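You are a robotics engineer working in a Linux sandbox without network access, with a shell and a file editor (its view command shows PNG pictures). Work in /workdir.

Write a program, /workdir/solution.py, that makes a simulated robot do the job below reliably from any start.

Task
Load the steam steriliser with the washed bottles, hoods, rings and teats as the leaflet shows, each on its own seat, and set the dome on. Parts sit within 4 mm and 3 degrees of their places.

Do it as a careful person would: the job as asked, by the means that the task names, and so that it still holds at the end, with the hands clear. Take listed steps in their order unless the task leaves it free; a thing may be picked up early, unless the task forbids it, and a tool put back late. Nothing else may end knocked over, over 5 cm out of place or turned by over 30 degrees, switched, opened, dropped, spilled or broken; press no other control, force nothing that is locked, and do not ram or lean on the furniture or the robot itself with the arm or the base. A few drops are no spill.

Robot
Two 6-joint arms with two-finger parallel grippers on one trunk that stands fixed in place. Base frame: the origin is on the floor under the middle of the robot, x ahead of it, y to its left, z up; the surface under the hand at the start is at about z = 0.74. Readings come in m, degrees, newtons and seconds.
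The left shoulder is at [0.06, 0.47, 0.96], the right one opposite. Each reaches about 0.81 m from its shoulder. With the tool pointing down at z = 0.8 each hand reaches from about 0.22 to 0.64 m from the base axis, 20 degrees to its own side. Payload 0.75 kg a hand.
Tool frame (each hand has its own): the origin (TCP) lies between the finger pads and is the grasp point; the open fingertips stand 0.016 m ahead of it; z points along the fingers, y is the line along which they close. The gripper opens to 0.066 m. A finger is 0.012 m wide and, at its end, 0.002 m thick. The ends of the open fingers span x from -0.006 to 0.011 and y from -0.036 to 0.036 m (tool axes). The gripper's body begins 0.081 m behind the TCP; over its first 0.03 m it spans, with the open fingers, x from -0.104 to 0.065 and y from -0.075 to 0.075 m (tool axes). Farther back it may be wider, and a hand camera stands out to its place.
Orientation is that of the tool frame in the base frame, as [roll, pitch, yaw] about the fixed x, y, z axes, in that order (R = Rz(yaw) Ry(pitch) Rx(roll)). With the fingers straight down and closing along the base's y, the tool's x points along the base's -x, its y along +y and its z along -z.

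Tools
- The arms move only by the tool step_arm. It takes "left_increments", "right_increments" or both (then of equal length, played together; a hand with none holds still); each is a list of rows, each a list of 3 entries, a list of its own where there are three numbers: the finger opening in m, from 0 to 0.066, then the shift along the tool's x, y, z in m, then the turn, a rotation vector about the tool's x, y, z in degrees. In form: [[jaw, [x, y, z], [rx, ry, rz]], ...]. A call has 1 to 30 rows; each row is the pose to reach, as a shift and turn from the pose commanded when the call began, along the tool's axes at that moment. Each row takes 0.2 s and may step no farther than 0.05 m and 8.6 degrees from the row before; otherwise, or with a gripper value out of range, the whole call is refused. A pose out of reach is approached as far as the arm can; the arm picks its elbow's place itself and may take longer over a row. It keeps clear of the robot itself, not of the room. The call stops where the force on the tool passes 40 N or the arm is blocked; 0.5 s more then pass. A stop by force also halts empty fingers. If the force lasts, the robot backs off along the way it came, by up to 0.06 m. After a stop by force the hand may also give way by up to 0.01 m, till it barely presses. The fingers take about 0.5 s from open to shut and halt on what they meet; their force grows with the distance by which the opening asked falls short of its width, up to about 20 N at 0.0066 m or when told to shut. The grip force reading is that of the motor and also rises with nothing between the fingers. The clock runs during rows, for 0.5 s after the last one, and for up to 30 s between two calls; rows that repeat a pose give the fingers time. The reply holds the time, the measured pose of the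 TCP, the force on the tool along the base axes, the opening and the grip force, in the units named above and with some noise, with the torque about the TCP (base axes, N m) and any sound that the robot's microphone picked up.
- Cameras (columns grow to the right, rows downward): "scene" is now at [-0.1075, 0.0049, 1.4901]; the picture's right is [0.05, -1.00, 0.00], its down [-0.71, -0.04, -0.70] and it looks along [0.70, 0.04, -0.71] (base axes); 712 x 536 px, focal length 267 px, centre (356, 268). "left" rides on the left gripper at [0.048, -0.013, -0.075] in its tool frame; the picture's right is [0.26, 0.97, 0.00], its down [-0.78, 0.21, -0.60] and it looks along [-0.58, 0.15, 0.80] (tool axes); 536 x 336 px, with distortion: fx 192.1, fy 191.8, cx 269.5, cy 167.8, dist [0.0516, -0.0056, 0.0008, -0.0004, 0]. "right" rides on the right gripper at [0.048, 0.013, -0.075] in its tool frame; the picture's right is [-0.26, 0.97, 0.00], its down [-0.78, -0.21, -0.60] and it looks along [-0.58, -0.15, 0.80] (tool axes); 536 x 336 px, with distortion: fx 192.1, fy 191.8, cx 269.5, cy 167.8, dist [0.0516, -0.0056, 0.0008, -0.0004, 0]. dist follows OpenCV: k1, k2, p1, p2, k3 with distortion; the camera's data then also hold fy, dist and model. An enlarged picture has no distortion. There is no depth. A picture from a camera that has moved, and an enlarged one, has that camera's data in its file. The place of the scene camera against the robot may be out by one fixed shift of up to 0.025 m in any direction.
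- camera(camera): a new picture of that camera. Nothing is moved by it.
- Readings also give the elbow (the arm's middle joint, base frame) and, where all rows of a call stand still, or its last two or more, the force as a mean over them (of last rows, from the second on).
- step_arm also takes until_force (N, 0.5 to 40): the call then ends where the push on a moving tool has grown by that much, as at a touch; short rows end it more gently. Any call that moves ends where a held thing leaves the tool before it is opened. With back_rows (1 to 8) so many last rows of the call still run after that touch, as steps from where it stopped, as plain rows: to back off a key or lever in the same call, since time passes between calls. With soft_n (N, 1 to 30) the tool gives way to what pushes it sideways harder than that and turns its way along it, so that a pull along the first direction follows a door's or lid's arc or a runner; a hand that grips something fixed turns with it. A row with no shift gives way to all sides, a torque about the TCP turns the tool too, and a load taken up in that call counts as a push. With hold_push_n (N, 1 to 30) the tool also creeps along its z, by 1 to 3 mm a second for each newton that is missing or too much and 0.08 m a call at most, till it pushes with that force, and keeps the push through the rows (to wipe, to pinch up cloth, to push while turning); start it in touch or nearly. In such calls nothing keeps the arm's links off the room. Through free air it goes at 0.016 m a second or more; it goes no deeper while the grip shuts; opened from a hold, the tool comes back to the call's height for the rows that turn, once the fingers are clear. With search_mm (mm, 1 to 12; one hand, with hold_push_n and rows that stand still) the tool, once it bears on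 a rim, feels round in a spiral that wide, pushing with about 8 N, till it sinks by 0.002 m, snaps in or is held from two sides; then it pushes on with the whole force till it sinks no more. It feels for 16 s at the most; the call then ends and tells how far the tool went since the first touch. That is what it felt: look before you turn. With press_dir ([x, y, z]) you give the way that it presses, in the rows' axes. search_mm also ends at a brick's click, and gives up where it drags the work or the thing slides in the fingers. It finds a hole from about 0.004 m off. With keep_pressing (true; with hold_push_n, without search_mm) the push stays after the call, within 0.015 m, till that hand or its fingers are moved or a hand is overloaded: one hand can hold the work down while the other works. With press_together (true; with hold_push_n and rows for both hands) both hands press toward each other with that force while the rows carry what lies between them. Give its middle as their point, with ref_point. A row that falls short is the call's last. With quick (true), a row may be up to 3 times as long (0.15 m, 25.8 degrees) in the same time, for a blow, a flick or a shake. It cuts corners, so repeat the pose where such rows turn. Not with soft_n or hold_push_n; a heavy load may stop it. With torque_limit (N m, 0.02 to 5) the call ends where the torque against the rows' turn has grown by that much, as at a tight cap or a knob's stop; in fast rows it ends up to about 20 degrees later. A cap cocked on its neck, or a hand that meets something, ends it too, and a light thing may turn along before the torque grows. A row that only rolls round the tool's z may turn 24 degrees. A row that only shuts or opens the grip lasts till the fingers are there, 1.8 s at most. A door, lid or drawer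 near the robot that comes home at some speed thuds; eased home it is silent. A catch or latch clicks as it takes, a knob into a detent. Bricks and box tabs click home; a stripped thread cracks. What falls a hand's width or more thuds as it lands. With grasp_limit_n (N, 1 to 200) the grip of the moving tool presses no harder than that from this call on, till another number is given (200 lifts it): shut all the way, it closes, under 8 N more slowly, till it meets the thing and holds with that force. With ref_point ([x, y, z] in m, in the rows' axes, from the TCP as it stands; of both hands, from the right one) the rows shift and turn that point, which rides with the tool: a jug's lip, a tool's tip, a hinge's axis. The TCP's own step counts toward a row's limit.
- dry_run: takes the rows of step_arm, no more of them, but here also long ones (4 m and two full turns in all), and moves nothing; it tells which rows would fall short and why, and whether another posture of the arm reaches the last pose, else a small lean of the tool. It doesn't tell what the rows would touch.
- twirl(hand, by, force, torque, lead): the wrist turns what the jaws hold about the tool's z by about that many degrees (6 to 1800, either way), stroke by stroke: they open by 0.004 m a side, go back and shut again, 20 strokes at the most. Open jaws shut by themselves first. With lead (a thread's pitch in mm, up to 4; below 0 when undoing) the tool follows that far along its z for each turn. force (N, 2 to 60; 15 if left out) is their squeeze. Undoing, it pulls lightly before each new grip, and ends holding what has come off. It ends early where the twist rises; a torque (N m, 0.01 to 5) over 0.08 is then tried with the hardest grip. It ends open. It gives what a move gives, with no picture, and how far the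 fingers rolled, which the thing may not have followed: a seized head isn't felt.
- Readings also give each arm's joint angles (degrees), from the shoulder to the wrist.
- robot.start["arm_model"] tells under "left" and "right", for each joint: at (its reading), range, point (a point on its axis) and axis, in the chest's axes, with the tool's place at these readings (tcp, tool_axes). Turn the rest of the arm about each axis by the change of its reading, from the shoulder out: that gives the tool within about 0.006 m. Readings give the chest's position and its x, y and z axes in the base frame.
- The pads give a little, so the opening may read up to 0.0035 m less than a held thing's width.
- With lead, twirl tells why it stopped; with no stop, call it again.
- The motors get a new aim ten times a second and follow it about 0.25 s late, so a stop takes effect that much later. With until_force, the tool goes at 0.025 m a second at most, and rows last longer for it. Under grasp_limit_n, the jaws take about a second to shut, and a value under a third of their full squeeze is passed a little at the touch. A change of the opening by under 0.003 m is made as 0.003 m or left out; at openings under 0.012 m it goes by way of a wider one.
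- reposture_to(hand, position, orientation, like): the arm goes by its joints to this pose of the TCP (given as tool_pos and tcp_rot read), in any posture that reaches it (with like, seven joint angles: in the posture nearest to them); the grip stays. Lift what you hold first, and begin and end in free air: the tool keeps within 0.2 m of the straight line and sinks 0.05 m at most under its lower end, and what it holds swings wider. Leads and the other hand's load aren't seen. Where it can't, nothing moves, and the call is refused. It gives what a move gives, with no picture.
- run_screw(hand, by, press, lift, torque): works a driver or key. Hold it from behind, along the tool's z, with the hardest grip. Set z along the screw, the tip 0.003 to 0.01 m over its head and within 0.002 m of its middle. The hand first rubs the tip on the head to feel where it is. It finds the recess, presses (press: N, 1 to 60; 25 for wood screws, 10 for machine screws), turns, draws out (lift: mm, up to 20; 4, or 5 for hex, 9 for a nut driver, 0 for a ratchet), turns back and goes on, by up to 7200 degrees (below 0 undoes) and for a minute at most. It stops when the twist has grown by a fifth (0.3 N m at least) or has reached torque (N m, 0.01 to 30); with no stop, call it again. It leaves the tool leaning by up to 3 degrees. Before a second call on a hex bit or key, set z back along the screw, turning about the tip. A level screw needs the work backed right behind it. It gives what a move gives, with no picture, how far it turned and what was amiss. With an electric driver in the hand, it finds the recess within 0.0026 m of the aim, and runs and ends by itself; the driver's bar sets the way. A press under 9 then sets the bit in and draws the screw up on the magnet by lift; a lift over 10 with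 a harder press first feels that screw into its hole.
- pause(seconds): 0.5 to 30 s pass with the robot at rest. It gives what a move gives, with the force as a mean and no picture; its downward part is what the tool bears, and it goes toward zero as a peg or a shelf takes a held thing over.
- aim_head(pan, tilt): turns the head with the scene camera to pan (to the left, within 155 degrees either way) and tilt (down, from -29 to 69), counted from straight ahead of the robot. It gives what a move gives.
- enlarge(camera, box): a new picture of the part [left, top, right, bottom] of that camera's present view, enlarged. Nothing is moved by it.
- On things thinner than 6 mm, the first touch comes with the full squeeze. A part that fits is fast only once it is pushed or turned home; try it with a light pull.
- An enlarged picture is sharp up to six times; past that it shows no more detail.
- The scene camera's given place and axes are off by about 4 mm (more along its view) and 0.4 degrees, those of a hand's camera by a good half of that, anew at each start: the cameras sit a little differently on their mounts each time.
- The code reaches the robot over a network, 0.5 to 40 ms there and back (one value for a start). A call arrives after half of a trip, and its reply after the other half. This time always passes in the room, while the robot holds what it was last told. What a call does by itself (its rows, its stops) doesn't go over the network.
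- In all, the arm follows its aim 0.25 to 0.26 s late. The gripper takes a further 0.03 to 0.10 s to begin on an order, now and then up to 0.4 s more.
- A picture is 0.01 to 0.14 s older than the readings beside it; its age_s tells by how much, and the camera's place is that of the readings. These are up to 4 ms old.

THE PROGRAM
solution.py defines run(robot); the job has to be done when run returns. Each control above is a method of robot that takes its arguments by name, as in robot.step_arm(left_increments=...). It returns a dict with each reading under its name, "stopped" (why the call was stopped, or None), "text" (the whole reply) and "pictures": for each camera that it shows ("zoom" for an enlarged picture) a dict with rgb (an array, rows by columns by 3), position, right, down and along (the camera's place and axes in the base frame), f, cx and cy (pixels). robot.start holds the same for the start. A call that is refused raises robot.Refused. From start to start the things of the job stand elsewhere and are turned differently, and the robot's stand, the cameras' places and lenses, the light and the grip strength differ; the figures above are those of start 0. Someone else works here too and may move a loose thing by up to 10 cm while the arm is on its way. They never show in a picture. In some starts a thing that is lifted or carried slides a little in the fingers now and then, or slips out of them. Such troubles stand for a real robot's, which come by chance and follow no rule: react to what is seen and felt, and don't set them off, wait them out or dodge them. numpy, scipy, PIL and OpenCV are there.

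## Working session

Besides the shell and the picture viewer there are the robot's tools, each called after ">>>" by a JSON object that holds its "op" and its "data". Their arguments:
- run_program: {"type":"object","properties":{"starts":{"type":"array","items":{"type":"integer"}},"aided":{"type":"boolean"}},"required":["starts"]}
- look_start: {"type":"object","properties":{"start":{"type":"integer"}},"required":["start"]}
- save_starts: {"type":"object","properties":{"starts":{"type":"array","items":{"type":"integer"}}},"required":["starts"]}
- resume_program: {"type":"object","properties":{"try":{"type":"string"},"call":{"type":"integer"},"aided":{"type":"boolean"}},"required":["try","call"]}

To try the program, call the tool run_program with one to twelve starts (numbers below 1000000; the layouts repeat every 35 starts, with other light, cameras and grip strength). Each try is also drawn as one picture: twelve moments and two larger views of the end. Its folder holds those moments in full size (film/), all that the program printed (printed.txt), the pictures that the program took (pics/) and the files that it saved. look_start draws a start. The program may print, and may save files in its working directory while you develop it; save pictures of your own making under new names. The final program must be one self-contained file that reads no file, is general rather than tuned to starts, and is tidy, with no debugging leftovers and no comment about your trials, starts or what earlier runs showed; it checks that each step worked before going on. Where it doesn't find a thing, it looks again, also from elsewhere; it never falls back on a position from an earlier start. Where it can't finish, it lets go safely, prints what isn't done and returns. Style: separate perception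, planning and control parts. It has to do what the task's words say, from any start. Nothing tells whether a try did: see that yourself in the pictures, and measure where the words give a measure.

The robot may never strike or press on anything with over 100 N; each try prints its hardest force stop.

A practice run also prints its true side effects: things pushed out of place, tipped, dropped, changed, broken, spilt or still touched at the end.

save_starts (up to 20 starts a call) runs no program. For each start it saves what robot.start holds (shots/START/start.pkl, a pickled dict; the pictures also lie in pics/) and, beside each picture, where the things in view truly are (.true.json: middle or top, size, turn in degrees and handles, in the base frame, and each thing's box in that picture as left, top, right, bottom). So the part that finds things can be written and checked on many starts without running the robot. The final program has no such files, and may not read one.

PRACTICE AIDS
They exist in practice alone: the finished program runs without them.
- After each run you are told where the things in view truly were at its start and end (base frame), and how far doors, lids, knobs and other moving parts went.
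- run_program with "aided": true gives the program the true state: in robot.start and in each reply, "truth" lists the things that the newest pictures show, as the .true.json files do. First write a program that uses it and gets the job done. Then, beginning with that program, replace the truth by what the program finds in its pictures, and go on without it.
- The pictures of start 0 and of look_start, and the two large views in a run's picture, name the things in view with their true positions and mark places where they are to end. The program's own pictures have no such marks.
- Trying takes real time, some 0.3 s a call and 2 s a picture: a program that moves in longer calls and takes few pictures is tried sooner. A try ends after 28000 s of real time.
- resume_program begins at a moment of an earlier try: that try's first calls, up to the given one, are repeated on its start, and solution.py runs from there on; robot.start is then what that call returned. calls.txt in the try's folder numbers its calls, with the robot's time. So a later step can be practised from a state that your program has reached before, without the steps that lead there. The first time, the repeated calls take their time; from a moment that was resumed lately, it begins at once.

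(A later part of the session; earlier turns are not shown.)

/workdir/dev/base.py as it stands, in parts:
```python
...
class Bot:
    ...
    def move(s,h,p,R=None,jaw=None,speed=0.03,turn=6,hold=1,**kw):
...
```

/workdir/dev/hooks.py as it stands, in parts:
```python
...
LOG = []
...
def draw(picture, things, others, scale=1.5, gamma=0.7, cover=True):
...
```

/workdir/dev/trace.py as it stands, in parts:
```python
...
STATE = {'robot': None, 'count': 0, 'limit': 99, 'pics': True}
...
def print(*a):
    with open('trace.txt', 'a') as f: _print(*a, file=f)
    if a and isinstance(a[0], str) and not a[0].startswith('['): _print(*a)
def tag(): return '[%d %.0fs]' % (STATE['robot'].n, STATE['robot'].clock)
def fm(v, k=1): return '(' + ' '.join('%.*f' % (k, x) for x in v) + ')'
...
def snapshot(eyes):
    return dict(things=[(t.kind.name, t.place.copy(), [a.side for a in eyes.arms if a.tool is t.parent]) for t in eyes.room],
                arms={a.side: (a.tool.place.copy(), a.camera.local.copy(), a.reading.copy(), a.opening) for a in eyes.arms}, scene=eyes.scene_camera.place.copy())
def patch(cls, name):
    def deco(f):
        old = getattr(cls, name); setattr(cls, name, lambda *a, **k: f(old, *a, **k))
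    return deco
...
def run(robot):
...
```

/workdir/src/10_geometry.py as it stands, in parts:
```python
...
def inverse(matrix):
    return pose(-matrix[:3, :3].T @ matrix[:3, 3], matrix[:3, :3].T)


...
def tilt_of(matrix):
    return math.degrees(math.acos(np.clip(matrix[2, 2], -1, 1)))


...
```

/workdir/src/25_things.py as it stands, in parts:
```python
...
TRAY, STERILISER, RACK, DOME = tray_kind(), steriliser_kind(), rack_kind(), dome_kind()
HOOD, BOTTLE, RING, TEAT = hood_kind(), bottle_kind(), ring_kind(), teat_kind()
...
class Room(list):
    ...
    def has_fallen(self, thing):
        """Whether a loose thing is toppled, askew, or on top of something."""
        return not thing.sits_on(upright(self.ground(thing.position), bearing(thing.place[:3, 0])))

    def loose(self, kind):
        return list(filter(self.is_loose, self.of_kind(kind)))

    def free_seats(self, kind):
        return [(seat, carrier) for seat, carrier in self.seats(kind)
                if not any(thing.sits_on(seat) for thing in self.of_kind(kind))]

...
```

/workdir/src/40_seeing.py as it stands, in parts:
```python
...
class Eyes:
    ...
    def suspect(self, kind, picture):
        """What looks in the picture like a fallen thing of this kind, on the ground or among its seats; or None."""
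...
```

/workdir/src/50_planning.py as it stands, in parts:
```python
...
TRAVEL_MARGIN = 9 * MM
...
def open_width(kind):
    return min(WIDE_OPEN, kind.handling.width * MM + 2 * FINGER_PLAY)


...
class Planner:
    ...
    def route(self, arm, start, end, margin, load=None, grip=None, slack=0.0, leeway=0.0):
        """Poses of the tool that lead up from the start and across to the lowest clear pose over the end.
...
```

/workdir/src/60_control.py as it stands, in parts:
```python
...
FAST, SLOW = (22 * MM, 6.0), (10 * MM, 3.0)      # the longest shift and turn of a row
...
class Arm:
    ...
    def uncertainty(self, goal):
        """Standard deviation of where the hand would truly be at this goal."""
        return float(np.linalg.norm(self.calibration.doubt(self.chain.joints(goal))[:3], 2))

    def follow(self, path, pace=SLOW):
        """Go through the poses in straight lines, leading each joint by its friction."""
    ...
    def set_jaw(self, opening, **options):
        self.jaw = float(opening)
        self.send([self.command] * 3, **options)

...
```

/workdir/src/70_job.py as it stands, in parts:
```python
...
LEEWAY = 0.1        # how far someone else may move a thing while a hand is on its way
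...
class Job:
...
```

```bash
cd /workdir && cat dev/p3.py dev/spill.py dev/drop.py dev/hooks.py dev/trace.py dev/ev.sh dev/common.py dev/build.py; ls runs | tail -30
```

```text
# offline plan on a synthetic room with the steriliser at x,y
exec(open('/workdir/dev/common.py').read())
class R: pass
R.start=pickle.load(open('/workdir/shots/21/start.pkl','rb'))
def make_room(sx,sy,dome=(0.11,-0.365)):
    room=Room()
    def add(k,dx,dy,z=0): room.append(Thing(k,upright([sx+dx,sy+dy,TABLE+z])))
    add(STERILISER,0,0); add(TRAY,0.005,0.305); add(DOME,*dome); add(RACK,-0.08,-0.235)
    for k,dx in ((RING,-0.039),(TEAT,-0.107),(BOTTLE,0.117),(HOOD,0.035)):
        for dy in (0.194,0.268,0.342,0.416): add(k,dx,dy,0.004)
    return room
def plan(sx,sy,verbose=True):
    room=make_room(sx,sy); arms=[Arm(R,s) for s in SIDES]; P=Planner(arms,room); out=[]
    while room.undone():
        kind=room.undone()[0][0]; t0=time.time(); seat=P.next_seat(kind)[0]
        m=P.next_move(room.loose(kind),seat)
        if m is None:
            out.append(kind.name[:2].upper()+'!')
            if verbose: print('NONE',kind.name,seat[:2,3])
            t=room.loose(kind)[0]; t.local=seat; room.settle(t); continue
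        hand=hand_points(m.arm.side,open_width(kind))
        cl=[clearances(apply(p@m.grip,hand),np.zeros(len(hand)),P.pillars(m.thing)).min()*1000 for p in (m.start,m.goal)]
        out.append('%s%s%.0f'%(kind.name[:2],m.arm.side[0].upper(),180-tilt_of(m.grip)))
        if verbose: print('  ',kind.name,m.arm.side,'cost %.2f tilt %.0f'%(m.cost,180-tilt_of(m.grip)),'yaws %.0f %.0f'%(bearing(m.start[:3,0]),bearing(m.goal[:3,0])),'clear',np.round(cl,1),'stretch %.3f %.3f'%tuple(m.arm.chain.stretch(p@m.grip) for p in (m.start,m.goal)),'t %.1f'%(time.time()-t0), m.start[:2,3], m.goal[:2,3])
        m.thing.local=m.goal; room.settle(m.thing)
    print(sx,sy,' '.join(out),flush=True)
if __name__=='__main__' and len(sys.argv)>1:
    for a in sys.argv[1:]: plan(*map(float,a.split(',')),verbose=len(sys.argv)==2)
# ---- development (aided): let parts fall on their way, and record how they land
FALLEN = []
Job.look_round = lambda self, arm, unsure: self.eyes.look(arm, unsure)
def let_fall(job, move, carrier, rng):
    arm = move.arm; goal = move.goal @ move.grip; u = rng.uniform(0.1, 1.5)
    margin = TRAVEL_MARGIN + 2 * max(arm.uncertainty(arm.tool.place), arm.uncertainty(goal))
    path, _ = job.planner.route(arm, arm.tool.place, goal, margin, arm.held, inverse(arm.held.local), leeway=LEEWAY)
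    arm.follow(path[:max(1, int(u * len(path)))], FAST)
    if u > 1.25: job.travel(arm, goal)
    print(tag(), 'LET FALL', arm.held.kind.name, 'u %.2f' % u, arm.held.position)
    arm.release()
def spill(job, rng, plan):
    robot = STATE['robot']; job.stand_back(); job.eyes.survey()
    T = lambda name: [t for t in robot.truth if name in t['name']]
    off = job.room[0].position - np.r_[T('steam')[0]['centre'][:2], TABLE]
    for kind, seated, dropped in plan:
        for i in range(seated + dropped):
          try:
            job.stand_back()
            things = [t for t in job.room.loose(kind) if t not in FALLEN]
            seats = sorted(job.room.free_seats(kind), key=lambda s: -norm(s[0][:3, 3] - job.arms[0].chain.shoulder))
            seat, carrier = seats[max(0, i - seated) % len(seats)]
            move = job.planner.next_move(things, seat)
            if move is None: continue
            move.arm.jaw = open_width(kind); job.take_bearings(move.arm, kind); job.rehearse(move); job.pick(move)
            if i < seated:
                job.put(move.arm, job.carry(job.come_over(move, carrier))); continue
            arm, thing = move.arm, move.thing
            let_fall(job, move, carrier, rng); job.room.remove(thing); job.park(arm)
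            x0, y0, x1, y1 = WORKSPACE
            pic = job.eyes.scene_picture([(x, y, z) for x in (x0, x1) for y in (y0, y1) for z in (TABLE, TABLE + 0.1)])
            robot.camera(camera='scene'); known = [apply(t.place, t.shape.middle) for t in job.room.of_kind(kind)]
            new = sorted(T(kind.name), key=lambda t: -min([norm((t['centre'] + off - k)[:2]) for k in known], default=0))
            t = new[0]; c = t['centre'] + off; n = robot.n - 1
            LOG.append(('state', n, 'fallen', snapshot(job.eyes), t, off, robot.truth))
            print('FELL', n, kind.name, 'at', (c - job.room[0].position).round(3), 'tilt', t['tilt'])
            thing.parent, thing.local = None, upright(c - thing.shape.middle); job.room.append(thing); FALLEN.append(thing)
            yaw = bearing(c - arm.chain.shoulder); view = pose(c - polar(0.05, yaw) + [0, 0, 0.06], tool_axes(yaw, 15))
            job.travel(arm, view); job.eyes.look(arm, thing); LOG.append(('state', robot.n, 'fallen view', snapshot(job.eyes), t, off))
          except Setback as s: print('setback', s)
def _run(robot):
    seed = int(robot.start['left_tool_pos'][0] * 1e5) + int(robot.start['right_tool_pos'][1] * -1e4); rng = np.random.default_rng(seed); STATE['pics'] = False
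    PLANS = [[(HOOD, 0, 4), (BOTTLE, 0, 3)], [(HOOD, 4, 0), (BOTTLE, 1, 3)], [(HOOD, 1, 3), (RING, 0, 0)], [(RACK, 1, 0), (RING, 1, 3), (TEAT, 0, 4)], [(RACK, 1, 0), (RING, 0, 4), (TEAT, 0, 4)]]
    spill(Job(robot), rng, PLANS[MODE[seed % len(MODE)]])
MODE = [0, 1, 0, 2]
# ---- development: let one part of each kind fall, to exercise the recovery
DROPS = {'hood': 1, 'bottle': 1, 'ring': 1, 'teat': 1, 'rack': 0}
@patch(Job, 'carry')
def _(old, self, move):
    arm, kind = move.arm, move.thing.kind
    if DROPS.get(kind.name):
        DROPS[kind.name] -= 1
        arm.follow([raised(arm.tool.place, max(0.002, 0.784 - arm.held.position[2]))])
        print(tag(), 'DROP', kind.name, arm.held.position)
        arm.set_jaw(WIDE_OPEN); arm.follow([raised(arm.tool.place, 0.07)]); arm.set_jaw(0.0)
        raise Setback('dropped for practice')
    return old(self, move)
# ---- development hooks (not part of the final program)
import pickle, time
np.set_printoptions(precision=4, suppress=True, linewidth=170)
LOG = []
class Recorder:
    def __init__(s, robot):
        s._r = robot; s.start = robot.start; s.Refused = robot.Refused; s.n = 0; s.clock = 0; s.truth = robot.start.get('truth')
    def __getattr__(s, name):
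        def call(**kw):
            r = getattr(s._r, name)(**kw); s.n += 1; s.clock = r.get('clock', s.clock); s.last = r
            if r.get('truth'): s.truth = r['truth']
            LOG.append(('call', s.n, name, kw, {k: (v if k != 'pictures' else {c: {a: b for a, b in d.items() if a != 'rgb'} for c, d in v.items()}) for k, v in r.items()}))
            return r
        return call
def draw(picture, things, others, scale=1.5, gamma=0.7, cover=True):
    im = (255 * (np.clip(picture.rgb[:, :, ::-1], 0, 255) / 255.) ** gamma).astype('uint8')
    if cover:
        c, _ = cv2.findContours(picture.covered, cv2.RETR_LIST, cv2.CHAIN_APPROX_NONE); cv2.drawContours(im, c, -1, (0, 160, 0), 1)
    im = cv2.resize(im, None, fx=scale, fy=scale, interpolation=cv2.INTER_CUBIC)
    for t in things:
        o = Outline(picture, t, others)
        if not len(o): continue
        off, sure = o.match(2)
        for i, px in enumerate(o.pixels):
            c = (0, 0, 255) if sure[i] < 0.4 else (255, 0, 0) if abs(off[i]) < 1.2 else (0, 255, 255)
            cv2.circle(im, tuple((((px + 0.5) * scale - 0.5) * 8).astype(int).tolist()), 8, c, -1, cv2.LINE_AA, 3)
    return im
NAMES = {'steriliser': 'steriliser', 'rack': 'rack', 'hood': 'hood', 'bottle': 'bottle', 'ring': 'ring', 'teat': 'teat', 'dome': 'dome'}
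def versus_truth(things, truth):
    if not truth: return
    S = [t for t in truth if 'steriliser' in t['name'] and 'dome' not in t['name']]
    own = [t for t in things if t.kind is STERILISER]
    off = own[0].position[:2] - S[0]['centre'][:2] if S and own else np.zeros(2)
    print('world offset', (off * 1000).round(1))
    for t in things:
        c = [u for u in truth if t.kind.name in u['name']]
        if not c: print('  ', t.kind.name, t.position); continue
        u = min(c, key=lambda u: norm(t.position[:2] - off - u['centre'][:2]))
        print('  ', t.kind.name, t.position, 'err', ((t.position[:2] - off - u['centre'][:2]) * 1000).round(1), 'yaw', round(bearing(t.place[:3, 0]), 1), u['yaw'] + 90)
# ---- development tracing (not part of the final program)
import traceback
STATE = {'robot': None, 'count': 0, 'limit': 99, 'pics': True}
_print = print
def print(*a):
    with open('trace.txt', 'a') as f: _print(*a, file=f)
    if a and isinstance(a[0], str) and not a[0].startswith('['): _print(*a)
def tag(): return '[%d %.0fs]' % (STATE['robot'].n, STATE['robot'].clock)
def fm(v, k=1): return '(' + ' '.join('%.*f' % (k, x) for x in v) + ')'
def tw(d): return fm(np.r_[d[:3] * 1000, d[3:]])
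_locate = locate
LAST = {}
def locate(frame, unknowns, *a):
    LAST['prev'] = LAST.get('fit'); LAST['fit'] = _locate(frame, unknowns, *a); LAST['U'] = unknowns; LAST.setdefault('all', []).append(LAST['fit'])
    return LAST['fit']
def snapshot(eyes):
    return dict(things=[(t.kind.name, t.place.copy(), [a.side for a in eyes.arms if a.tool is t.parent]) for t in eyes.room],
                arms={a.side: (a.tool.place.copy(), a.camera.local.copy(), a.reading.copy(), a.opening) for a in eyes.arms}, scene=eyes.scene_camera.place.copy())
def patch(cls, name):
    def deco(f):
        old = getattr(cls, name); setattr(cls, name, lambda *a, **k: f(old, *a, **k))
    return deco
@patch(Eyes, 'orient')
def _(old, self, arm, picture, landmarks):
    LAST['all'] = []; before = arm.tool.place; ok = old(self, arm, picture, landmarks); f = max(LAST['all'], key=lambda f: support(f) - 0.005 * norm(f.change) ** 2)
    if len(LAST['all']) > 1: print(tag(), 'LOCK', fm([support(f) for f in LAST['all']], 2))
    print(tag(), '  orient', arm.side[0], ok, 'sup %.2f n %d chi %.1f' % (support(f), sum(f.found.values()), norm(f.change)), tw(difference(f.local, before)), 'sd', tw(np.sqrt(np.diag(LAST['U'] @ f.covariance @ LAST['U'].T))))
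    LOG.append(('state', STATE['robot'].n, 'orient', snapshot(self)))
    LAST['pic'] = picture
    return ok
@patch(Eyes, 'refit')
def _(old, self, thing, picture, unknowns, *a, **k):
    before = thing.place; ok = old(self, thing, picture, unknowns, *a, **k); f = LAST['fit']
    after = f.local if thing.parent is None else thing.parent.place @ f.local
    print(tag(), '  refit', thing.kind.name, 'held' if any(a.held is thing for a in self.arms) else '', 'scene' if picture.camera is self.scene_camera else '', ok, 'sup %.2f n %d chi %.1f' % (support(f), sum(f.found.values()), norm(f.change)), tw(difference(after, before)), 'sd', fm(np.sqrt(np.diag(f.covariance)) * np.linalg.norm(unknowns * np.c_[[1e3, 1e3, 1e3, 1, 1, 1]], axis=0)))
    LOG.append(('state', STATE['robot'].n, 'refit', snapshot(self)))
    if STATE['pics']: cv2.imwrite('v%03d.jpg' % STATE['robot'].n, draw(picture, self.room, self.room, 1.5 if picture.size[0] < 600 else 1))
    return ok
@patch(Arm, 'bring')
def _(old, self, frame, goal, *a, **k):
    n = STATE['robot'].n; r = old(self, frame, goal, *a, **k)
    print(tag(), '  bring', STATE['robot'].n - n, 'calls, z %.1f' % (goal[2, 3] * 1000 - 740), 'left', tw(difference(goal, frame.place)), 'F', STATE['robot'].last[self.side + '_wrist_force'], 'jaw %.1f' % (self.opening * 1000))
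    return r
@patch(Arm, 'set_jaw')
def _(old, self, opening, **k):
    r = old(self, opening, **k); l = STATE['robot'].last
    print(tag(), '  jaw', opening, k, '->', self.opening, l[self.side + '_finger_force'])
    return r
@patch(Job, 'travel')
def _(old, self, arm, goal, *a, **k):
    u = arm.uncertainty(goal); r = old(self, arm, goal, *a, **k)
    print(tag(), '  travel', arm.side[0], r, 'sigma %.1f' % (u * 1000), 'left', tw(difference(goal, arm.tool.place)))
    return r
class Enough(BaseException): pass
@patch(Job, 'pick')
def _(old, self, move):
    if STATE['count'] >= STATE['limit']:
        for arm in self.arms: self.park(arm)
        raise Enough()
    STATE['count'] += 1; STATE['job'] = self; STATE['move'] = move
    print(tag(), 'PICK', move.thing.kind.name, move.arm.side, 'tilt %.0f yaws %.0f %.0f' % (180 - tilt_of(move.grip), bearing(move.start[:3, 0]), bearing(move.goal[:3, 0])), fm(move.start[:3, 3], 3), '->', fm(move.goal[:3, 3], 3))
    return old(self, move)
@patch(Job, 'lower')
def _(old, self, arm, goal):
    t = arm.held
    print(tag(), 'PUT', t.kind.name, '' if norm(difference(goal, STATE['move'].goal)[3:]) < 4 else 'REPLANNED', 'grip error', tw(difference(t.local, inverse(STATE['move'].grip))))
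    STATE['goal'] = goal; r = old(self, arm, goal)
    if not r: print(tag(), 'LOWER FAILED')
    return r
@patch(Eyes, 'see_in_hand')
def _(old, self, arm, picture):
    t = arm.held; grip = arm.grip; fits = []
    self.fit = lambda *a: fits.append(Eyes.fit(self, *a)) or fits[-1]
    r = old(self, arm, picture); del self.fit
    print(tag(), '  inhand', t.kind.name, r, 'SLID' if arm.grip is not grip and t.kind is not DOME else '', *('sup %.2f chi %.1f %s' % (support(f), norm(f.change), tw(difference(f.local, grip))) for f in fits[:2]), 'n', fits[0].expected[t], 'sq %.3f' % (t.squash + .03 * fits[0].change[6:].sum()))
    LOG.append(('state', STATE['robot'].n, 'refit', snapshot(self)))
    if t.kind is not DOME: cv2.imwrite('v%03d.jpg' % STATE['robot'].n, draw(picture, self.room, self.room))
    return r
@patch(Eyes, 'see_at_rest')
def _(old, self, thing, *pictures):
    r = old(self, thing, *pictures); a, b = LAST['prev'], LAST['fit']
    if STATE.get('survey'):
        LAST['gone'].append('%s%s %.2f/%.2f %.1f%s' % (thing.kind.name[:3], '*' if self.room.is_seated(thing) else '', support(a), support(b), miss(r.local, thing.local)[0], ' ASKEW %s' % fm(miss(r.local, thing.local)) if r is b else ''))
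        return r
    print(tag(), 'REST', thing.kind.name, 'ASKEW' if r is b else '', 'level %.2f askew %.2f n %d' % (support(a), support(b), b.expected[thing]), fm(miss(a.local, STATE['goal'])), 'askew', fm(miss(b.local, STATE['goal'])), 'sd %.1f' % b.spread[3:5].max())
    cv2.imwrite('v%03d.jpg' % STATE['robot'].n, draw(pictures[0], self.room, self.room))
    home = thing.local; thing.local = r.local; LOG.append(('state', STATE['robot'].n, 'rest', snapshot(self))); thing.local = home
    return r
@patch(Eyes, 'confirm')
def _(old, self, thing, picture):
    inside = STATE.get('survey'); STATE['survey'] = True; before = thing.place
    if not inside: LAST['gone'] = []
    r = old(self, thing, picture); STATE['survey'] = inside
    if not r: LAST['gone'].append('GONE')
    if not inside: print(tag(), '  carrier', *LAST['gone'], tw(difference(thing.place, before)))
    return r
@patch(Eyes, 'scene_picture')
def _(old, self, points):
    LAST['scene'] = old(self, points); return LAST['scene']
@patch(Eyes, 'survey')
def _(old, self):
    LAST['gone'] = []; STATE['survey'] = True
    try: old(self); p = LAST['scene']
    finally: STATE['survey'] = False
    print(tag(), 'SURVEY', len(self.room), '|'.join(LAST['gone']))
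    LOG.append(('state', STATE['robot'].n, 'survey', snapshot(self)))
    cv2.imwrite('s%03d.jpg' % STATE['robot'].n, draw(p, self.room, self.room, 1))
    return p
_init = Setback.__init__
def _setback(self, *a):
    _init(self, *a); print(tag(), 'SETBACK', *a)
Setback.__init__ = _setback
_run = run
def run(robot):
    robot = STATE['robot'] = Recorder(robot); t = time.time()
    try: _run(robot)
    except Enough: pass
    except BaseException: print(traceback.format_exc())
    finally:
        pickle.dump((LOG, robot.start), open('log.pkl', 'wb'))
        for e in LOG:
            if e[0] == 'call' and (e[4].get('stopped') or 'sound' in e[4].get('text', '')): print('NOTE', e[1], e[4].get('stopped'), [l for l in e[4]['text'].splitlines() if 'sound' in l])
        print('END', tag(), 'real %.0f' % (time.time() - t))
for d in runs/$1_start*; do echo "== $d"; grep -E "SETBACK|SLID|REPLANNED|LOWER|NOTE|END|Traceback|ASKEW" $d/trace.txt | cut -c1-${2:-170}; done
import pickle,glob,json,sys,os,time
for _f in sorted(glob.glob('/workdir/src/*.py')): exec(open(_f).read())
exec(open('/workdir/dev/hooks.py').read().split('# ---- patches')[0])
sys.path.insert(0,'/workdir/dev')
from mont import montage
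def load_run(run):
    run=glob.glob(f'/workdir/runs/{run}')[0]
    log,start=pickle.load(open(run+'/log.pkl','rb'))
    return run,log,start
def pic_data(run,entry):
    (c,d),=entry[4]['pictures'].items()
    f=glob.glob(f'{run}/pics/{entry[1]+1:03d}_{c}.*g')[0]
    return {**d,'rgb':cv2.imread(f)[:,:,::-1].copy()}
def mosaic(run,entries):
    ds=[pic_data(run,e) for e in entries]
    cols=sum(d['cy']==ds[0]['cy'] for d in ds)
    return {**ds[0],'rgb':np.vstack([np.hstack([d['rgb'] for d in ds[i:i+cols]]) for i in range(0,len(ds),cols)])}
KINDS={k.name:k for k in (TRAY,STERILISER,RACK,DOME,HOOD,BOTTLE,RING,TEAT)}
def truth_things(truth):
    out=[]
    for t in truth:
        k=[k for n,k in KINDS.items() if n in t['name']][-1] if 'dome' not in t['name'] else DOME
        out.append(Thing(k,upright([*t['centre'][:2],TABLE+(k.count>1)*.004],t['yaw']+90 if k.period else 0)))
    return out
def ba(make,G,free,views,its=(5,3,2,2),spread_=None):
    """make(G)->list of shapes (one per thing in each view); views: (picture, things, frame, unknowns)"""
    for reach in its:
        H=np.eye(len(free))*.05; g=np.zeros(len(free)); keep=[]; st=[]
        base=make(G); alts=[make({**G,k:G[k]+1e-4}) for k in free]
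        for pic,things,shown,frame,U in views:
            for t in things:
                if t.kind.name in base: t.shape=base[t.kind.name]
            A=np.eye(U.shape[1]); B=np.zeros((U.shape[1],len(free))); bp=np.zeros(U.shape[1]); home=frame.local
            for t in shown:
                o=Outline(pic,t,things)
                if len(o)<5: continue
                off,sure=o.match(reach); eye=inverse(o.place())[:3,3]; Jp=[]
                for u in U.T:
                    frame.local=twisted(home,u*1e-4); Jp.append(np.sum((o.project()-o.pixels)*o.normals,1)/1e-4)
                frame.local=home; Jp=np.array(Jp).T; Jg=np.zeros((len(o),len(free)))
                if t.kind.name in base:
                    allp=t.shape.edges(eye).points; idx=[np.argmin(np.abs(allp-p).sum(1)) for p in o.points]
                    for i,a in enumerate(alts):
                        q=a[t.kind.name].edges(eye).points
                        if len(q)==len(allp): Jg[:,i]=np.sum((pic.project(apply(o.place(),q[idx]))-o.pixels)*o.normals,1)/1e-4
                w=sure**2/(1+(off/max(.6,reach/2))**2)**2
                A+=Jp.T@(w[:,None]*Jp); B+=Jp.T@(w[:,None]*Jg); bp+=Jp.T@(w*off); H+=Jg.T@(w[:,None]*Jg); g+=Jg.T@(w*off)
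                st.append((np.sqrt((w*off**2).sum()/(w.sum()+1e-9)),((sure>.4)&(abs(off)<1.2)).mean()))
            Ai=np.linalg.inv(A); H-=B.T@Ai@B; g-=B.T@Ai@bp; keep.append((frame,U,Ai,B,bp))
        d=np.linalg.solve(H,g)
        for k,x in zip(free,d): G[k]+=x
        for frame,U,Ai,B,bp in keep: frame.local=twisted(frame.local,U@(Ai@(bp-B@d)))
    print('rms,support',np.mean(st,0)); print(', '.join(f'{k}={G[k]:.2f}({s:.2f})' for k,s in zip(free,np.sqrt(np.diag(np.linalg.inv(H))))))
def pic_files(run,log):
    calls=[e for e in log if e[0]=='call' and e[2] in('camera','enlarge')]
    files=sorted((f for f in glob.glob(run+'/pics/*.png') if not os.path.basename(f).startswith('000')),key=lambda f:int(os.path.basename(f).split('_')[0]))
    return {c[1]:(c,f) for c,f in zip(calls,files)}
def data_of(entry):
    c,f=entry; (k,d),=c[4]['pictures'].items()
    return {**d,'rgb':cv2.imread(f)[:,:,::-1].copy()}
def restore(snap,entry):
    """things, tools, picture of a logged state"""
    side=entry[0][3]['camera']; tools={s:Frame(v[0].copy()) for s,v in snap['arms'].items()}
    things=[]
    for n,p,par in snap['things']:
        t=Thing(KINDS[n],p.copy())
        if par: t.attach(tools[par[0]])
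        things.append(t)
    pic=Picture(data_of(entry),Frame(snap['arms'][side][1].copy(),tools[side]))
    for prism in finger_prisms(snap['arms'][side][3]): pic.cover(apply(tools[side].place,prism.reshape(-1,3)))
    return things,tools,pic
def scene_of(run,log,n,snap):
    P=pic_files(run,log); es=[]
    while n in P and P[n][0][2]=='enlarge': es.insert(0,P[n]); n-=1
    ds=[data_of(e) for e in es]
    cols=sum(d['cy']==ds[0]['cy'] for d in ds)
    d={**ds[0],'rgb':np.vstack([np.hstack([d['rgb'] for d in ds[i:i+cols]]) for i in range(0,len(ds),cols)])}
    return Picture(d,Frame(snap['scene'].copy()))
def things_of(snap): return Room(Thing(KINDS[n],p.copy()) for n,p,_ in snap['things'])
import glob,sys
parts=[open(f).read() for f in sorted(glob.glob('/workdir/src/*.py'))]
text=''.join(p.rstrip('\n')+'\n\n\n' for p in parts).rstrip('\n')+'\n'
for f in sys.argv[1:]: text+='\n\n'+open(f).read()
open('/workdir/solution.py','w').write(text)
print(len(text.splitlines()),'lines')
034_start21
034_start56
034_start91
035_start105
035_start110
035_start113
035_start119
035_start124
035_start161
036_start107
036_start111
036_start196
036_start55
036_start57
036_start58
036_start59
036_start60
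037_start57
037_start92
038_start127
038_start142
038_start90
038_start93
039_start106
039_start94
039_start95
040_start108
040_start109
040_start112
040_start114
```

```bash
cd /workdir && (timeout 500 python3 dev/p3.py 0.376,0.15 0.526,0.05 > /tmp/a.txt 2>&1 &) ; timeout 500 python3 dev/p3.py 0.476,0.1 0.45,0.0 ; sleep 5; cat /tmp/a.txt; cat dev/s1.py
```

```text
0.476 0.1 hoL56 hoL44 hoL30 hoL30 boL30 boL30 boL20 boL20 raR56 riL37 riL30 riL10 riL10 teL20 teL10 teL10 teL0 doR20 doL44
0.45 0.0 hoL56 hoL44 hoL37 hoL30 boL37 boL37 boL30 boL20 raR30 riL44 riL44 riL10 riL10 teL37 teL20 teL20 teL0 doR50
0.376 0.15 hoL20 hoL20 hoL30 hoL37 boL10 boL20 boL20 boL20 raL20 riL0 riL0 riL10 riL0 teL0 teL0 teL0 teL0 doR20 doL30
exec(open('/workdir/dev/common.py').read())
run,log,start=load_run(sys.argv[1]); n=int(sys.argv[2]); P=pic_files(run,log)
snap=[e[3] for e in log if e[0]=='state' and e[1]==n][0]
things,tools,pic=restore(snap,P[n]); side=P[n][0][3]['camera']
for t in things:
    if t.kind.handling and norm(t.position-tools[side].position)<.25:
        o=Outline(pic,t,things)
        if len(o): print(t.kind.name,t.position,len(o),np.mean(o.match(4)[1]>.4).round(2))
cv2.imwrite('pics/m1.png',draw(pic,things,things,2))
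```

```bash
cd /workdir && cat /tmp/a.txt; cat > dev/slip.py <<'EOF'
# ---- development: let parts fall on their way, and go on with the job
DEV = {}
@patch(Job, 'come_over')
def _(old, self, move, carrier):
    arm, kind, rng = move.arm, move.thing.kind, DEV['rng']
    DEV['picks'][kind.name] = DEV['picks'].get(kind.name, 0) + 1
    left = len(self.room.free_seats(kind))
    if kind.count > 1 and left in DEV['when'].get(kind.name, ()) and not any(map(self.room.has_fallen, [t for t in self.room.loose(kind) if t is not arm.held])) and DEV.get('last') != (kind.name, left):
        DEV['last'] = (kind.name, left)
        goal = move.goal @ move.grip; u = rng.uniform(0.1, 1.3)
        margin = TRAVEL_MARGIN + 2 * max(arm.uncertainty(arm.tool.place), arm.uncertainty(goal))
        path, _ = self.planner.route(arm, arm.tool.place, goal, margin, arm.held, inverse(arm.held.local), leeway=LEEWAY)
        arm.follow(path[:max(1, int(u * len(path)))], FAST)
        print(tag(), 'LET FALL', kind.name, 'u %.2f' % u, arm.held.position)
        arm.set_jaw(open_width(kind)); arm.set_jaw(0.0)
    return old(self, move, carrier)
@patch(Eyes, 'suspect')
def _(old, self, kind, picture):
    t = time.time(); s = old(self, kind, picture)
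    print(tag(), 'SUSPECT', kind.name, s and (fm(s.position, 3), 'tilt %.0f' % tilt_of(s.place)), 't %.0f' % (time.time() - t))
    return s
@patch(Eyes, 'bear_out')
def _(old, self, suspect, far, near):
    n = len(self.room); old(self, suspect, far, near); s = self.room[-1]
    print(tag(), 'BORNE', suspect.kind.name, len(self.room) == n and (fm(s.position, 3), 'tilt %.0f' % tilt_of(s.place)))
    cv2.imwrite('b%03d.jpg' % STATE['robot'].n, draw(near, self.room, self.room))
@patch(Planner, 'next_move')
def _(old, self, things, goal):
    t = time.time(); m = old(self, things, goal)
    if m is None or self.room.has_fallen(m.thing) or time.time() - t > 20:
        print(tag(), 'PLAN', m and 'tilts %.0f -> %.0f' % (tilt_of(m.start), tilt_of(m.goal)), 't %.0f' % (time.time() - t))
        LOG.append(('state', STATE['robot'].n, 'plan', snapshot(DEV['job'].eyes)))
    return m
@patch(Room, 'undone')
def _(old, self):
    return [entry for entry in old(self) if entry[0] is DEV['kind']]
def _run(robot):
    global MOST_IDLE_ROUNDS
    MOST_IDLE_ROUNDS = 4
    seed = int(robot.start['left_tool_pos'][0] * 1e5) + int(robot.start['right_tool_pos'][1] * -1e4)
    DEV.update(rng=np.random.default_rng(seed), picks={}); STATE['pics'] = True
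    kinds, DEV['when'] = PLANS[MODE[seed % len(MODE)]]
    job = DEV['job'] = Job(robot)
    for DEV['kind'] in kinds:
        job.run()
PLANS = [([HOOD, BOTTLE], dict(hood=(3, 1), bottle=(3, 1))), ([RACK, RING, TEAT], dict(ring=(3, 1), teat=(3, 1)))]
MODE = [0, 1]
EOF
python3 dev/build.py dev/hooks.py dev/trace.py dev/slip.py
```

```text
0.376 0.15 hoL20 hoL20 hoL30 hoL37 boL10 boL20 boL20 boL20 raL20 riL0 riL0 riL10 riL0 teL0 teL0 teL0 teL0 doR20 doL30
0.526 0.05 hoL56 hoL50 hoL30 hoL30 boL44 boL37 boL37 boL30 raR20 raL44 riL50 riL50 riL10 riL20 teL37 teL30 teL20 teL10 doR30 doL56
2137 lines
```

>>> {"op": "run_program", "data": {"starts": [115,116,117,118]}}

```text
start 115: the program ran to its end; ended at 690 s after 440 calls; force stops 0; side effects: none; picture: runs/041_start115/film.png
truly, at the start (base frame, m): steam steriliser middle [0.376, 0.05, 0.832], turned -90.0 degrees; purple washed hood middle [0.405, 0.481, 0.767], turned 161.0 degrees; purple washed ring middle [0.337, 0.466, 0.754], turned -90.0 degrees; purple washed bottle middle [0.493, 0.392, 0.79], turned 90.0 degrees; amber teat middle [0.269, 0.466, 0.765], turned -90.0 degrees; purple washed hood middle [0.411, 0.392, 0.767], turned -90.0 degrees; purple washed ring middle [0.337, 0.392, 0.754], turned -90.0 degrees; amber teat middle [0.269, 0.392, 0.765], turned -90.0 degrees; purple washed bottle middle [0.493, 0.466, 0.79], turned 90.0 degrees; purple washed bottle middle [0.493, 0.318, 0.79], turned 90.0 degrees; purple washed hood middle [0.411, 0.318, 0.767], turned -90.0 degrees; purple washed ring middle [0.337, 0.318, 0.754], turned -90.0 degrees; upper rack middle [0.296, -0.185, 0.762], turned -90.0 degrees; amber teat middle [0.269, 0.318, 0.765], turned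 -90.0 degrees; purple washed bottle middle [0.493, 0.244, 0.79], turned 90.0 degrees; purple washed hood middle [0.411, 0.244, 0.767], turned -90.0 degrees
truly, at the end (base frame, m): steam steriliser middle [0.376, 0.05, 0.832], turned -90.0 degrees; purple washed hood middle [0.405, 0.48, 0.767], turned 161.0 degrees; purple washed ring middle [0.311, 0.049, 0.912], turned 100.0 degrees; purple washed bottle middle [0.494, 0.391, 0.79], turned 90.0 degrees; amber teat middle [0.329, 0.096, 0.925], turned 66.0 degrees; purple washed hood middle [0.412, 0.391, 0.767], turned -90.0 degrees; purple washed ring middle [0.399, 0.179, 0.758], turned 176.0 degrees; amber teat middle [0.42, 0.096, 0.925], turned -164.0 degrees; purple washed bottle middle [0.493, 0.465, 0.79], turned 90.0 degrees; purple washed bottle middle [0.494, 0.317, 0.79], turned 90.0 degrees; purple washed hood middle [0.412, 0.317, 0.767], turned -90.0 degrees; purple washed ring middle [0.375, -0.013, 0.912], turned -173.0 degrees; upper rack middle [0.375, 0.05, 0.921], turned -90.0 degrees; amber teat middle [0.421, 0.004, 0.925], turned -90.0 degrees; purple washed bottle middle [0.494, 0.243, 0.79], turned 90.0 degrees; purple washed hood middle [0.412, 0.243, 0.767], turned -90.0 degrees
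The steriliser is loaded and its dome is on.
Setback: the ring is not seen in the hand.
Setback: a loose thing is not seen where it was, and may be in the way.
Setback: there is no way to bring a ring to its seat.
Setback: there is no way to bring a ring to its seat.
Setback: there is no way to bring a ring to its seat.
Setback: there is no way to bring a ring to its seat.
Setback: there is no way to bring a ring to its seat.
Not done: 1 x ring
Setback: the teat is not seen in the hand.
Setback: the teat is not seen in the hand.
The steriliser is loaded and its dome is on.
END [440 690s] real 927

start 116: the program ran to its end; ended at 583 s after 428 calls; force stops 0; side effects: none; picture: runs/041_start116/film.png
truly, at the start (base frame, m): steam steriliser middle [0.476, 0.05, 0.832], turned -90.0 degrees; purple washed hood middle [0.511, 0.466, 0.767], turned -90.0 degrees; purple washed ring middle [0.437, 0.466, 0.754], turned -90.0 degrees; purple washed bottle middle [0.593, 0.392, 0.79], turned 90.0 degrees; amber teat middle [0.369, 0.466, 0.765], turned -90.0 degrees; purple washed hood middle [0.511, 0.392, 0.767], turned -90.0 degrees; purple washed ring middle [0.437, 0.392, 0.754], turned -90.0 degrees; amber teat middle [0.369, 0.392, 0.765], turned -90.0 degrees; purple washed bottle middle [0.593, 0.466, 0.79], turned 90.0 degrees; purple washed bottle middle [0.593, 0.318, 0.79], turned 90.0 degrees; purple washed hood middle [0.511, 0.318, 0.767], turned -90.0 degrees; purple washed ring middle [0.437, 0.318, 0.754], turned -90.0 degrees; upper rack middle [0.389, -0.183, 0.762], turned -91.0 degrees; amber teat middle [0.369, 0.318, 0.765], turned -90.0 degrees; purple washed bottle middle [0.593, 0.244, 0.79], turned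 90.0 degrees; purple washed hood middle [0.511, 0.244, 0.767], turned -90.0 degrees
truly, at the end (base frame, m): steam steriliser middle [0.476, 0.05, 0.832], turned -90.0 degrees; purple washed hood middle [0.511, 0.466, 0.767], turned -90.0 degrees; purple washed ring middle [0.413, 0.051, 0.912], turned 174.0 degrees; purple washed bottle middle [0.593, 0.392, 0.79], turned 90.0 degrees; amber teat middle [0.429, 0.005, 0.925], turned -89.0 degrees; purple washed hood middle [0.511, 0.392, 0.767], turned -90.0 degrees; purple washed ring middle [0.54, 0.05, 0.912], turned 166.0 degrees; amber teat middle [0.523, 0.095, 0.925], turned -177.0 degrees; purple washed bottle middle [0.593, 0.466, 0.79], turned 90.0 degrees; purple washed bottle middle [0.593, 0.318, 0.79], turned 90.0 degrees; purple washed hood middle [0.511, 0.318, 0.767], turned -90.0 degrees; purple washed ring middle [0.476, -0.011, 0.912], turned -105.0 degrees; upper rack middle [0.477, 0.05, 0.921], turned -91.0 degrees; amber teat middle [0.522, 0.004, 0.925], turned -177.0 degrees; purple washed bottle middle [0.593, 0.244, 0.79], turned 90.0 degrees; purple washed hood middle [0.511, 0.244, 0.767], turned -90.0 degrees
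The steriliser is loaded and its dome is on.
Setback: the ring is not seen in the hand.
Setback: the ring is not seen in the hand.
Setback: there is no way to bring a ring to its seat.
Setback: there is no way to bring a ring to its seat.
Setback: there is no way to bring a ring to its seat.
Setback: there is no way to bring a ring to its seat.
Not done: 1 x ring
Setback: the teat is not seen in the hand.
Setback: a loose thing is not seen where it was, and may be in the way.
Setback: the teat is not seen in the hand.
The steriliser is loaded and its dome is on.
END [428 582s] real 740

start 117: the program ran to its end; ended at 664 s after 452 calls; force stops 0; side effects: none; picture: runs/041_start117/film.png
truly, at the start (base frame, m): steam steriliser middle [0.376, 0.05, 0.832], turned -90.0 degrees; purple washed hood middle [0.419, 0.462, 0.767], turned -89.0 degrees; purple washed ring middle [0.345, 0.461, 0.754], turned -89.0 degrees; purple washed bottle middle [0.502, 0.388, 0.79], turned 91.0 degrees; amber teat middle [0.277, 0.46, 0.765], turned -89.0 degrees; purple washed hood middle [0.42, 0.388, 0.767], turned -89.0 degrees; purple washed ring middle [0.346, 0.387, 0.754], turned -89.0 degrees; amber teat middle [0.278, 0.386, 0.765], turned -89.0 degrees; purple washed bottle middle [0.501, 0.462, 0.79], turned 91.0 degrees; purple washed bottle middle [0.503, 0.314, 0.79], turned 91.0 degrees; purple washed hood middle [0.421, 0.314, 0.767], turned -89.0 degrees; purple washed ring middle [0.347, 0.313, 0.754], turned -89.0 degrees; upper rack middle [0.296, -0.185, 0.762], turned -90.0 degrees; amber teat middle [0.279, 0.312, 0.765], turned -89.0 degrees; purple washed bottle middle [0.504, 0.24, 0.79], turned 91.0 degrees;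 purple washed hood middle [0.422, 0.24, 0.767], turned -89.0 degrees
truly, at the end (base frame, m): steam steriliser middle [0.376, 0.05, 0.832], turned -90.0 degrees; purple washed hood middle [0.419, 0.462, 0.767], turned -89.0 degrees; purple washed ring middle [0.376, 0.112, 0.912], turned -81.0 degrees; purple washed bottle middle [0.502, 0.388, 0.79], turned 91.0 degrees; amber teat middle [0.33, 0.006, 0.925], turned -135.0 degrees; purple washed hood middle [0.42, 0.388, 0.767], turned -89.0 degrees; purple washed ring middle [0.376, -0.012, 0.912], turned -171.0 degrees; amber teat middle [0.298, 0.148, 0.752], turned 110.0 degrees; purple washed bottle middle [0.501, 0.462, 0.79], turned 91.0 degrees; purple washed bottle middle [0.503, 0.314, 0.79], turned 91.0 degrees; purple washed hood middle [0.421, 0.314, 0.767], turned -89.0 degrees; purple washed ring middle [0.439, 0.05, 0.912], turned 106.0 degrees; upper rack middle [0.376, 0.051, 0.921], turned -90.0 degrees; amber teat middle [0.421, 0.005, 0.925], turned -119.0 degrees; purple washed bottle middle [0.503, 0.24, 0.79], turned 91.0 degrees; purple washed hood middle [0.421, 0.24, 0.767], turned -89.0 degrees
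The steriliser is loaded and its dome is on.
Setback: a loose thing is not seen where it was, and may be in the way.
Setback: the ring is not seen in the hand.
Setback: the ring is not seen in the hand.
The steriliser is loaded and its dome is on.
Setback: the teat is not seen in the hand.
Setback: a loose thing is not seen where it was, and may be in the way.
Setback: a loose thing is not seen where it was, and may be in the way.
Setback: there is no way to bring a teat to its seat.
Setback: there is no way to bring a teat to its seat.
Setback: there is no way to bring a teat to its seat.
Not done: 1 x teat
END [452 633s] real 1239

start 118: the program ran to its end; ended at 983 s after 657 calls; force stops 0; side effects: none; picture: runs/041_start118/film.png
truly, at the start (base frame, m): steam steriliser middle [0.476, 0.1, 0.832], turned -90.0 degrees; purple washed hood middle [0.511, 0.516, 0.767], turned -90.0 degrees; purple washed ring middle [0.437, 0.516, 0.754], turned -90.0 degrees; purple washed bottle middle [0.593, 0.442, 0.79], turned 90.0 degrees; amber teat middle [0.369, 0.516, 0.765], turned -90.0 degrees; purple washed hood middle [0.511, 0.442, 0.767], turned -90.0 degrees; purple washed ring middle [0.437, 0.442, 0.754], turned -90.0 degrees; amber teat middle [0.369, 0.442, 0.765], turned -90.0 degrees; purple washed bottle middle [0.593, 0.516, 0.79], turned 90.0 degrees; purple washed bottle middle [0.593, 0.368, 0.79], turned 90.0 degrees; purple washed hood middle [0.511, 0.368, 0.767], turned -90.0 degrees; purple washed ring middle [0.437, 0.368, 0.754], turned -90.0 degrees; upper rack middle [0.396, -0.135, 0.762], turned -90.0 degrees; amber teat middle [0.369, 0.368, 0.765], turned -90.0 degrees; purple washed bottle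 middle [0.593, 0.294, 0.79], turned 90.0 degrees; purple washed hood middle [0.511, 0.294, 0.767], turned -90.0 degrees
truly, at the end (base frame, m): steam steriliser middle [0.476, 0.1, 0.832], turned -90.0 degrees; purple washed hood middle [0.511, 0.516, 0.767], turned -90.0 degrees; purple washed ring middle [0.476, 0.039, 0.912], turned 5.0 degrees; purple washed bottle middle [0.593, 0.442, 0.79], turned 90.0 degrees; amber teat middle [0.521, 0.146, 0.925], turned -126.0 degrees; purple washed hood middle [0.511, 0.442, 0.767], turned -90.0 degrees; purple washed ring middle [0.404, 0.271, 0.754], turned 95.0 degrees; amber teat middle [0.43, 0.055, 0.925], turned -64.0 degrees; purple washed bottle middle [0.593, 0.516, 0.79], turned 90.0 degrees; purple washed bottle middle [0.593, 0.368, 0.79], turned 90.0 degrees; purple washed hood middle [0.511, 0.368, 0.767], turned -90.0 degrees; purple washed ring middle [0.539, 0.1, 0.912], turned 160.0 degrees; upper rack middle [0.476, 0.1, 0.921], turned -90.0 degrees; amber teat middle [0.522, 0.054, 0.925], turned -128.0 degrees; purple washed bottle middle [0.593, 0.294, 0.79], turned 90.0 degrees; purple washed hood middle [0.511, 0.294, 0.767], turned -90.0 degrees
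The steriliser is loaded and its dome is on.
Setback: the ring is not seen in the hand.
Setback: there is no way to bring a ring to its seat.
Setback: there is no way to bring a ring to its seat.
Setback: there is no way to bring a ring to its seat.
Setback: there is no way to bring a ring to its seat.
Setback: there is no way to bring a ring to its seat.
Not done: 1 x ring
Setback: the teat is not seen in the hand.
Setback: the teat is not seen in the hand.
Setback: the rack is not where it was.
Setback: the rack is not where it was.
Setback: the rack is not where it was.
Setback: the rack is not where it was.
Not done: 4 x teat
END [657 983s] real 2136
```

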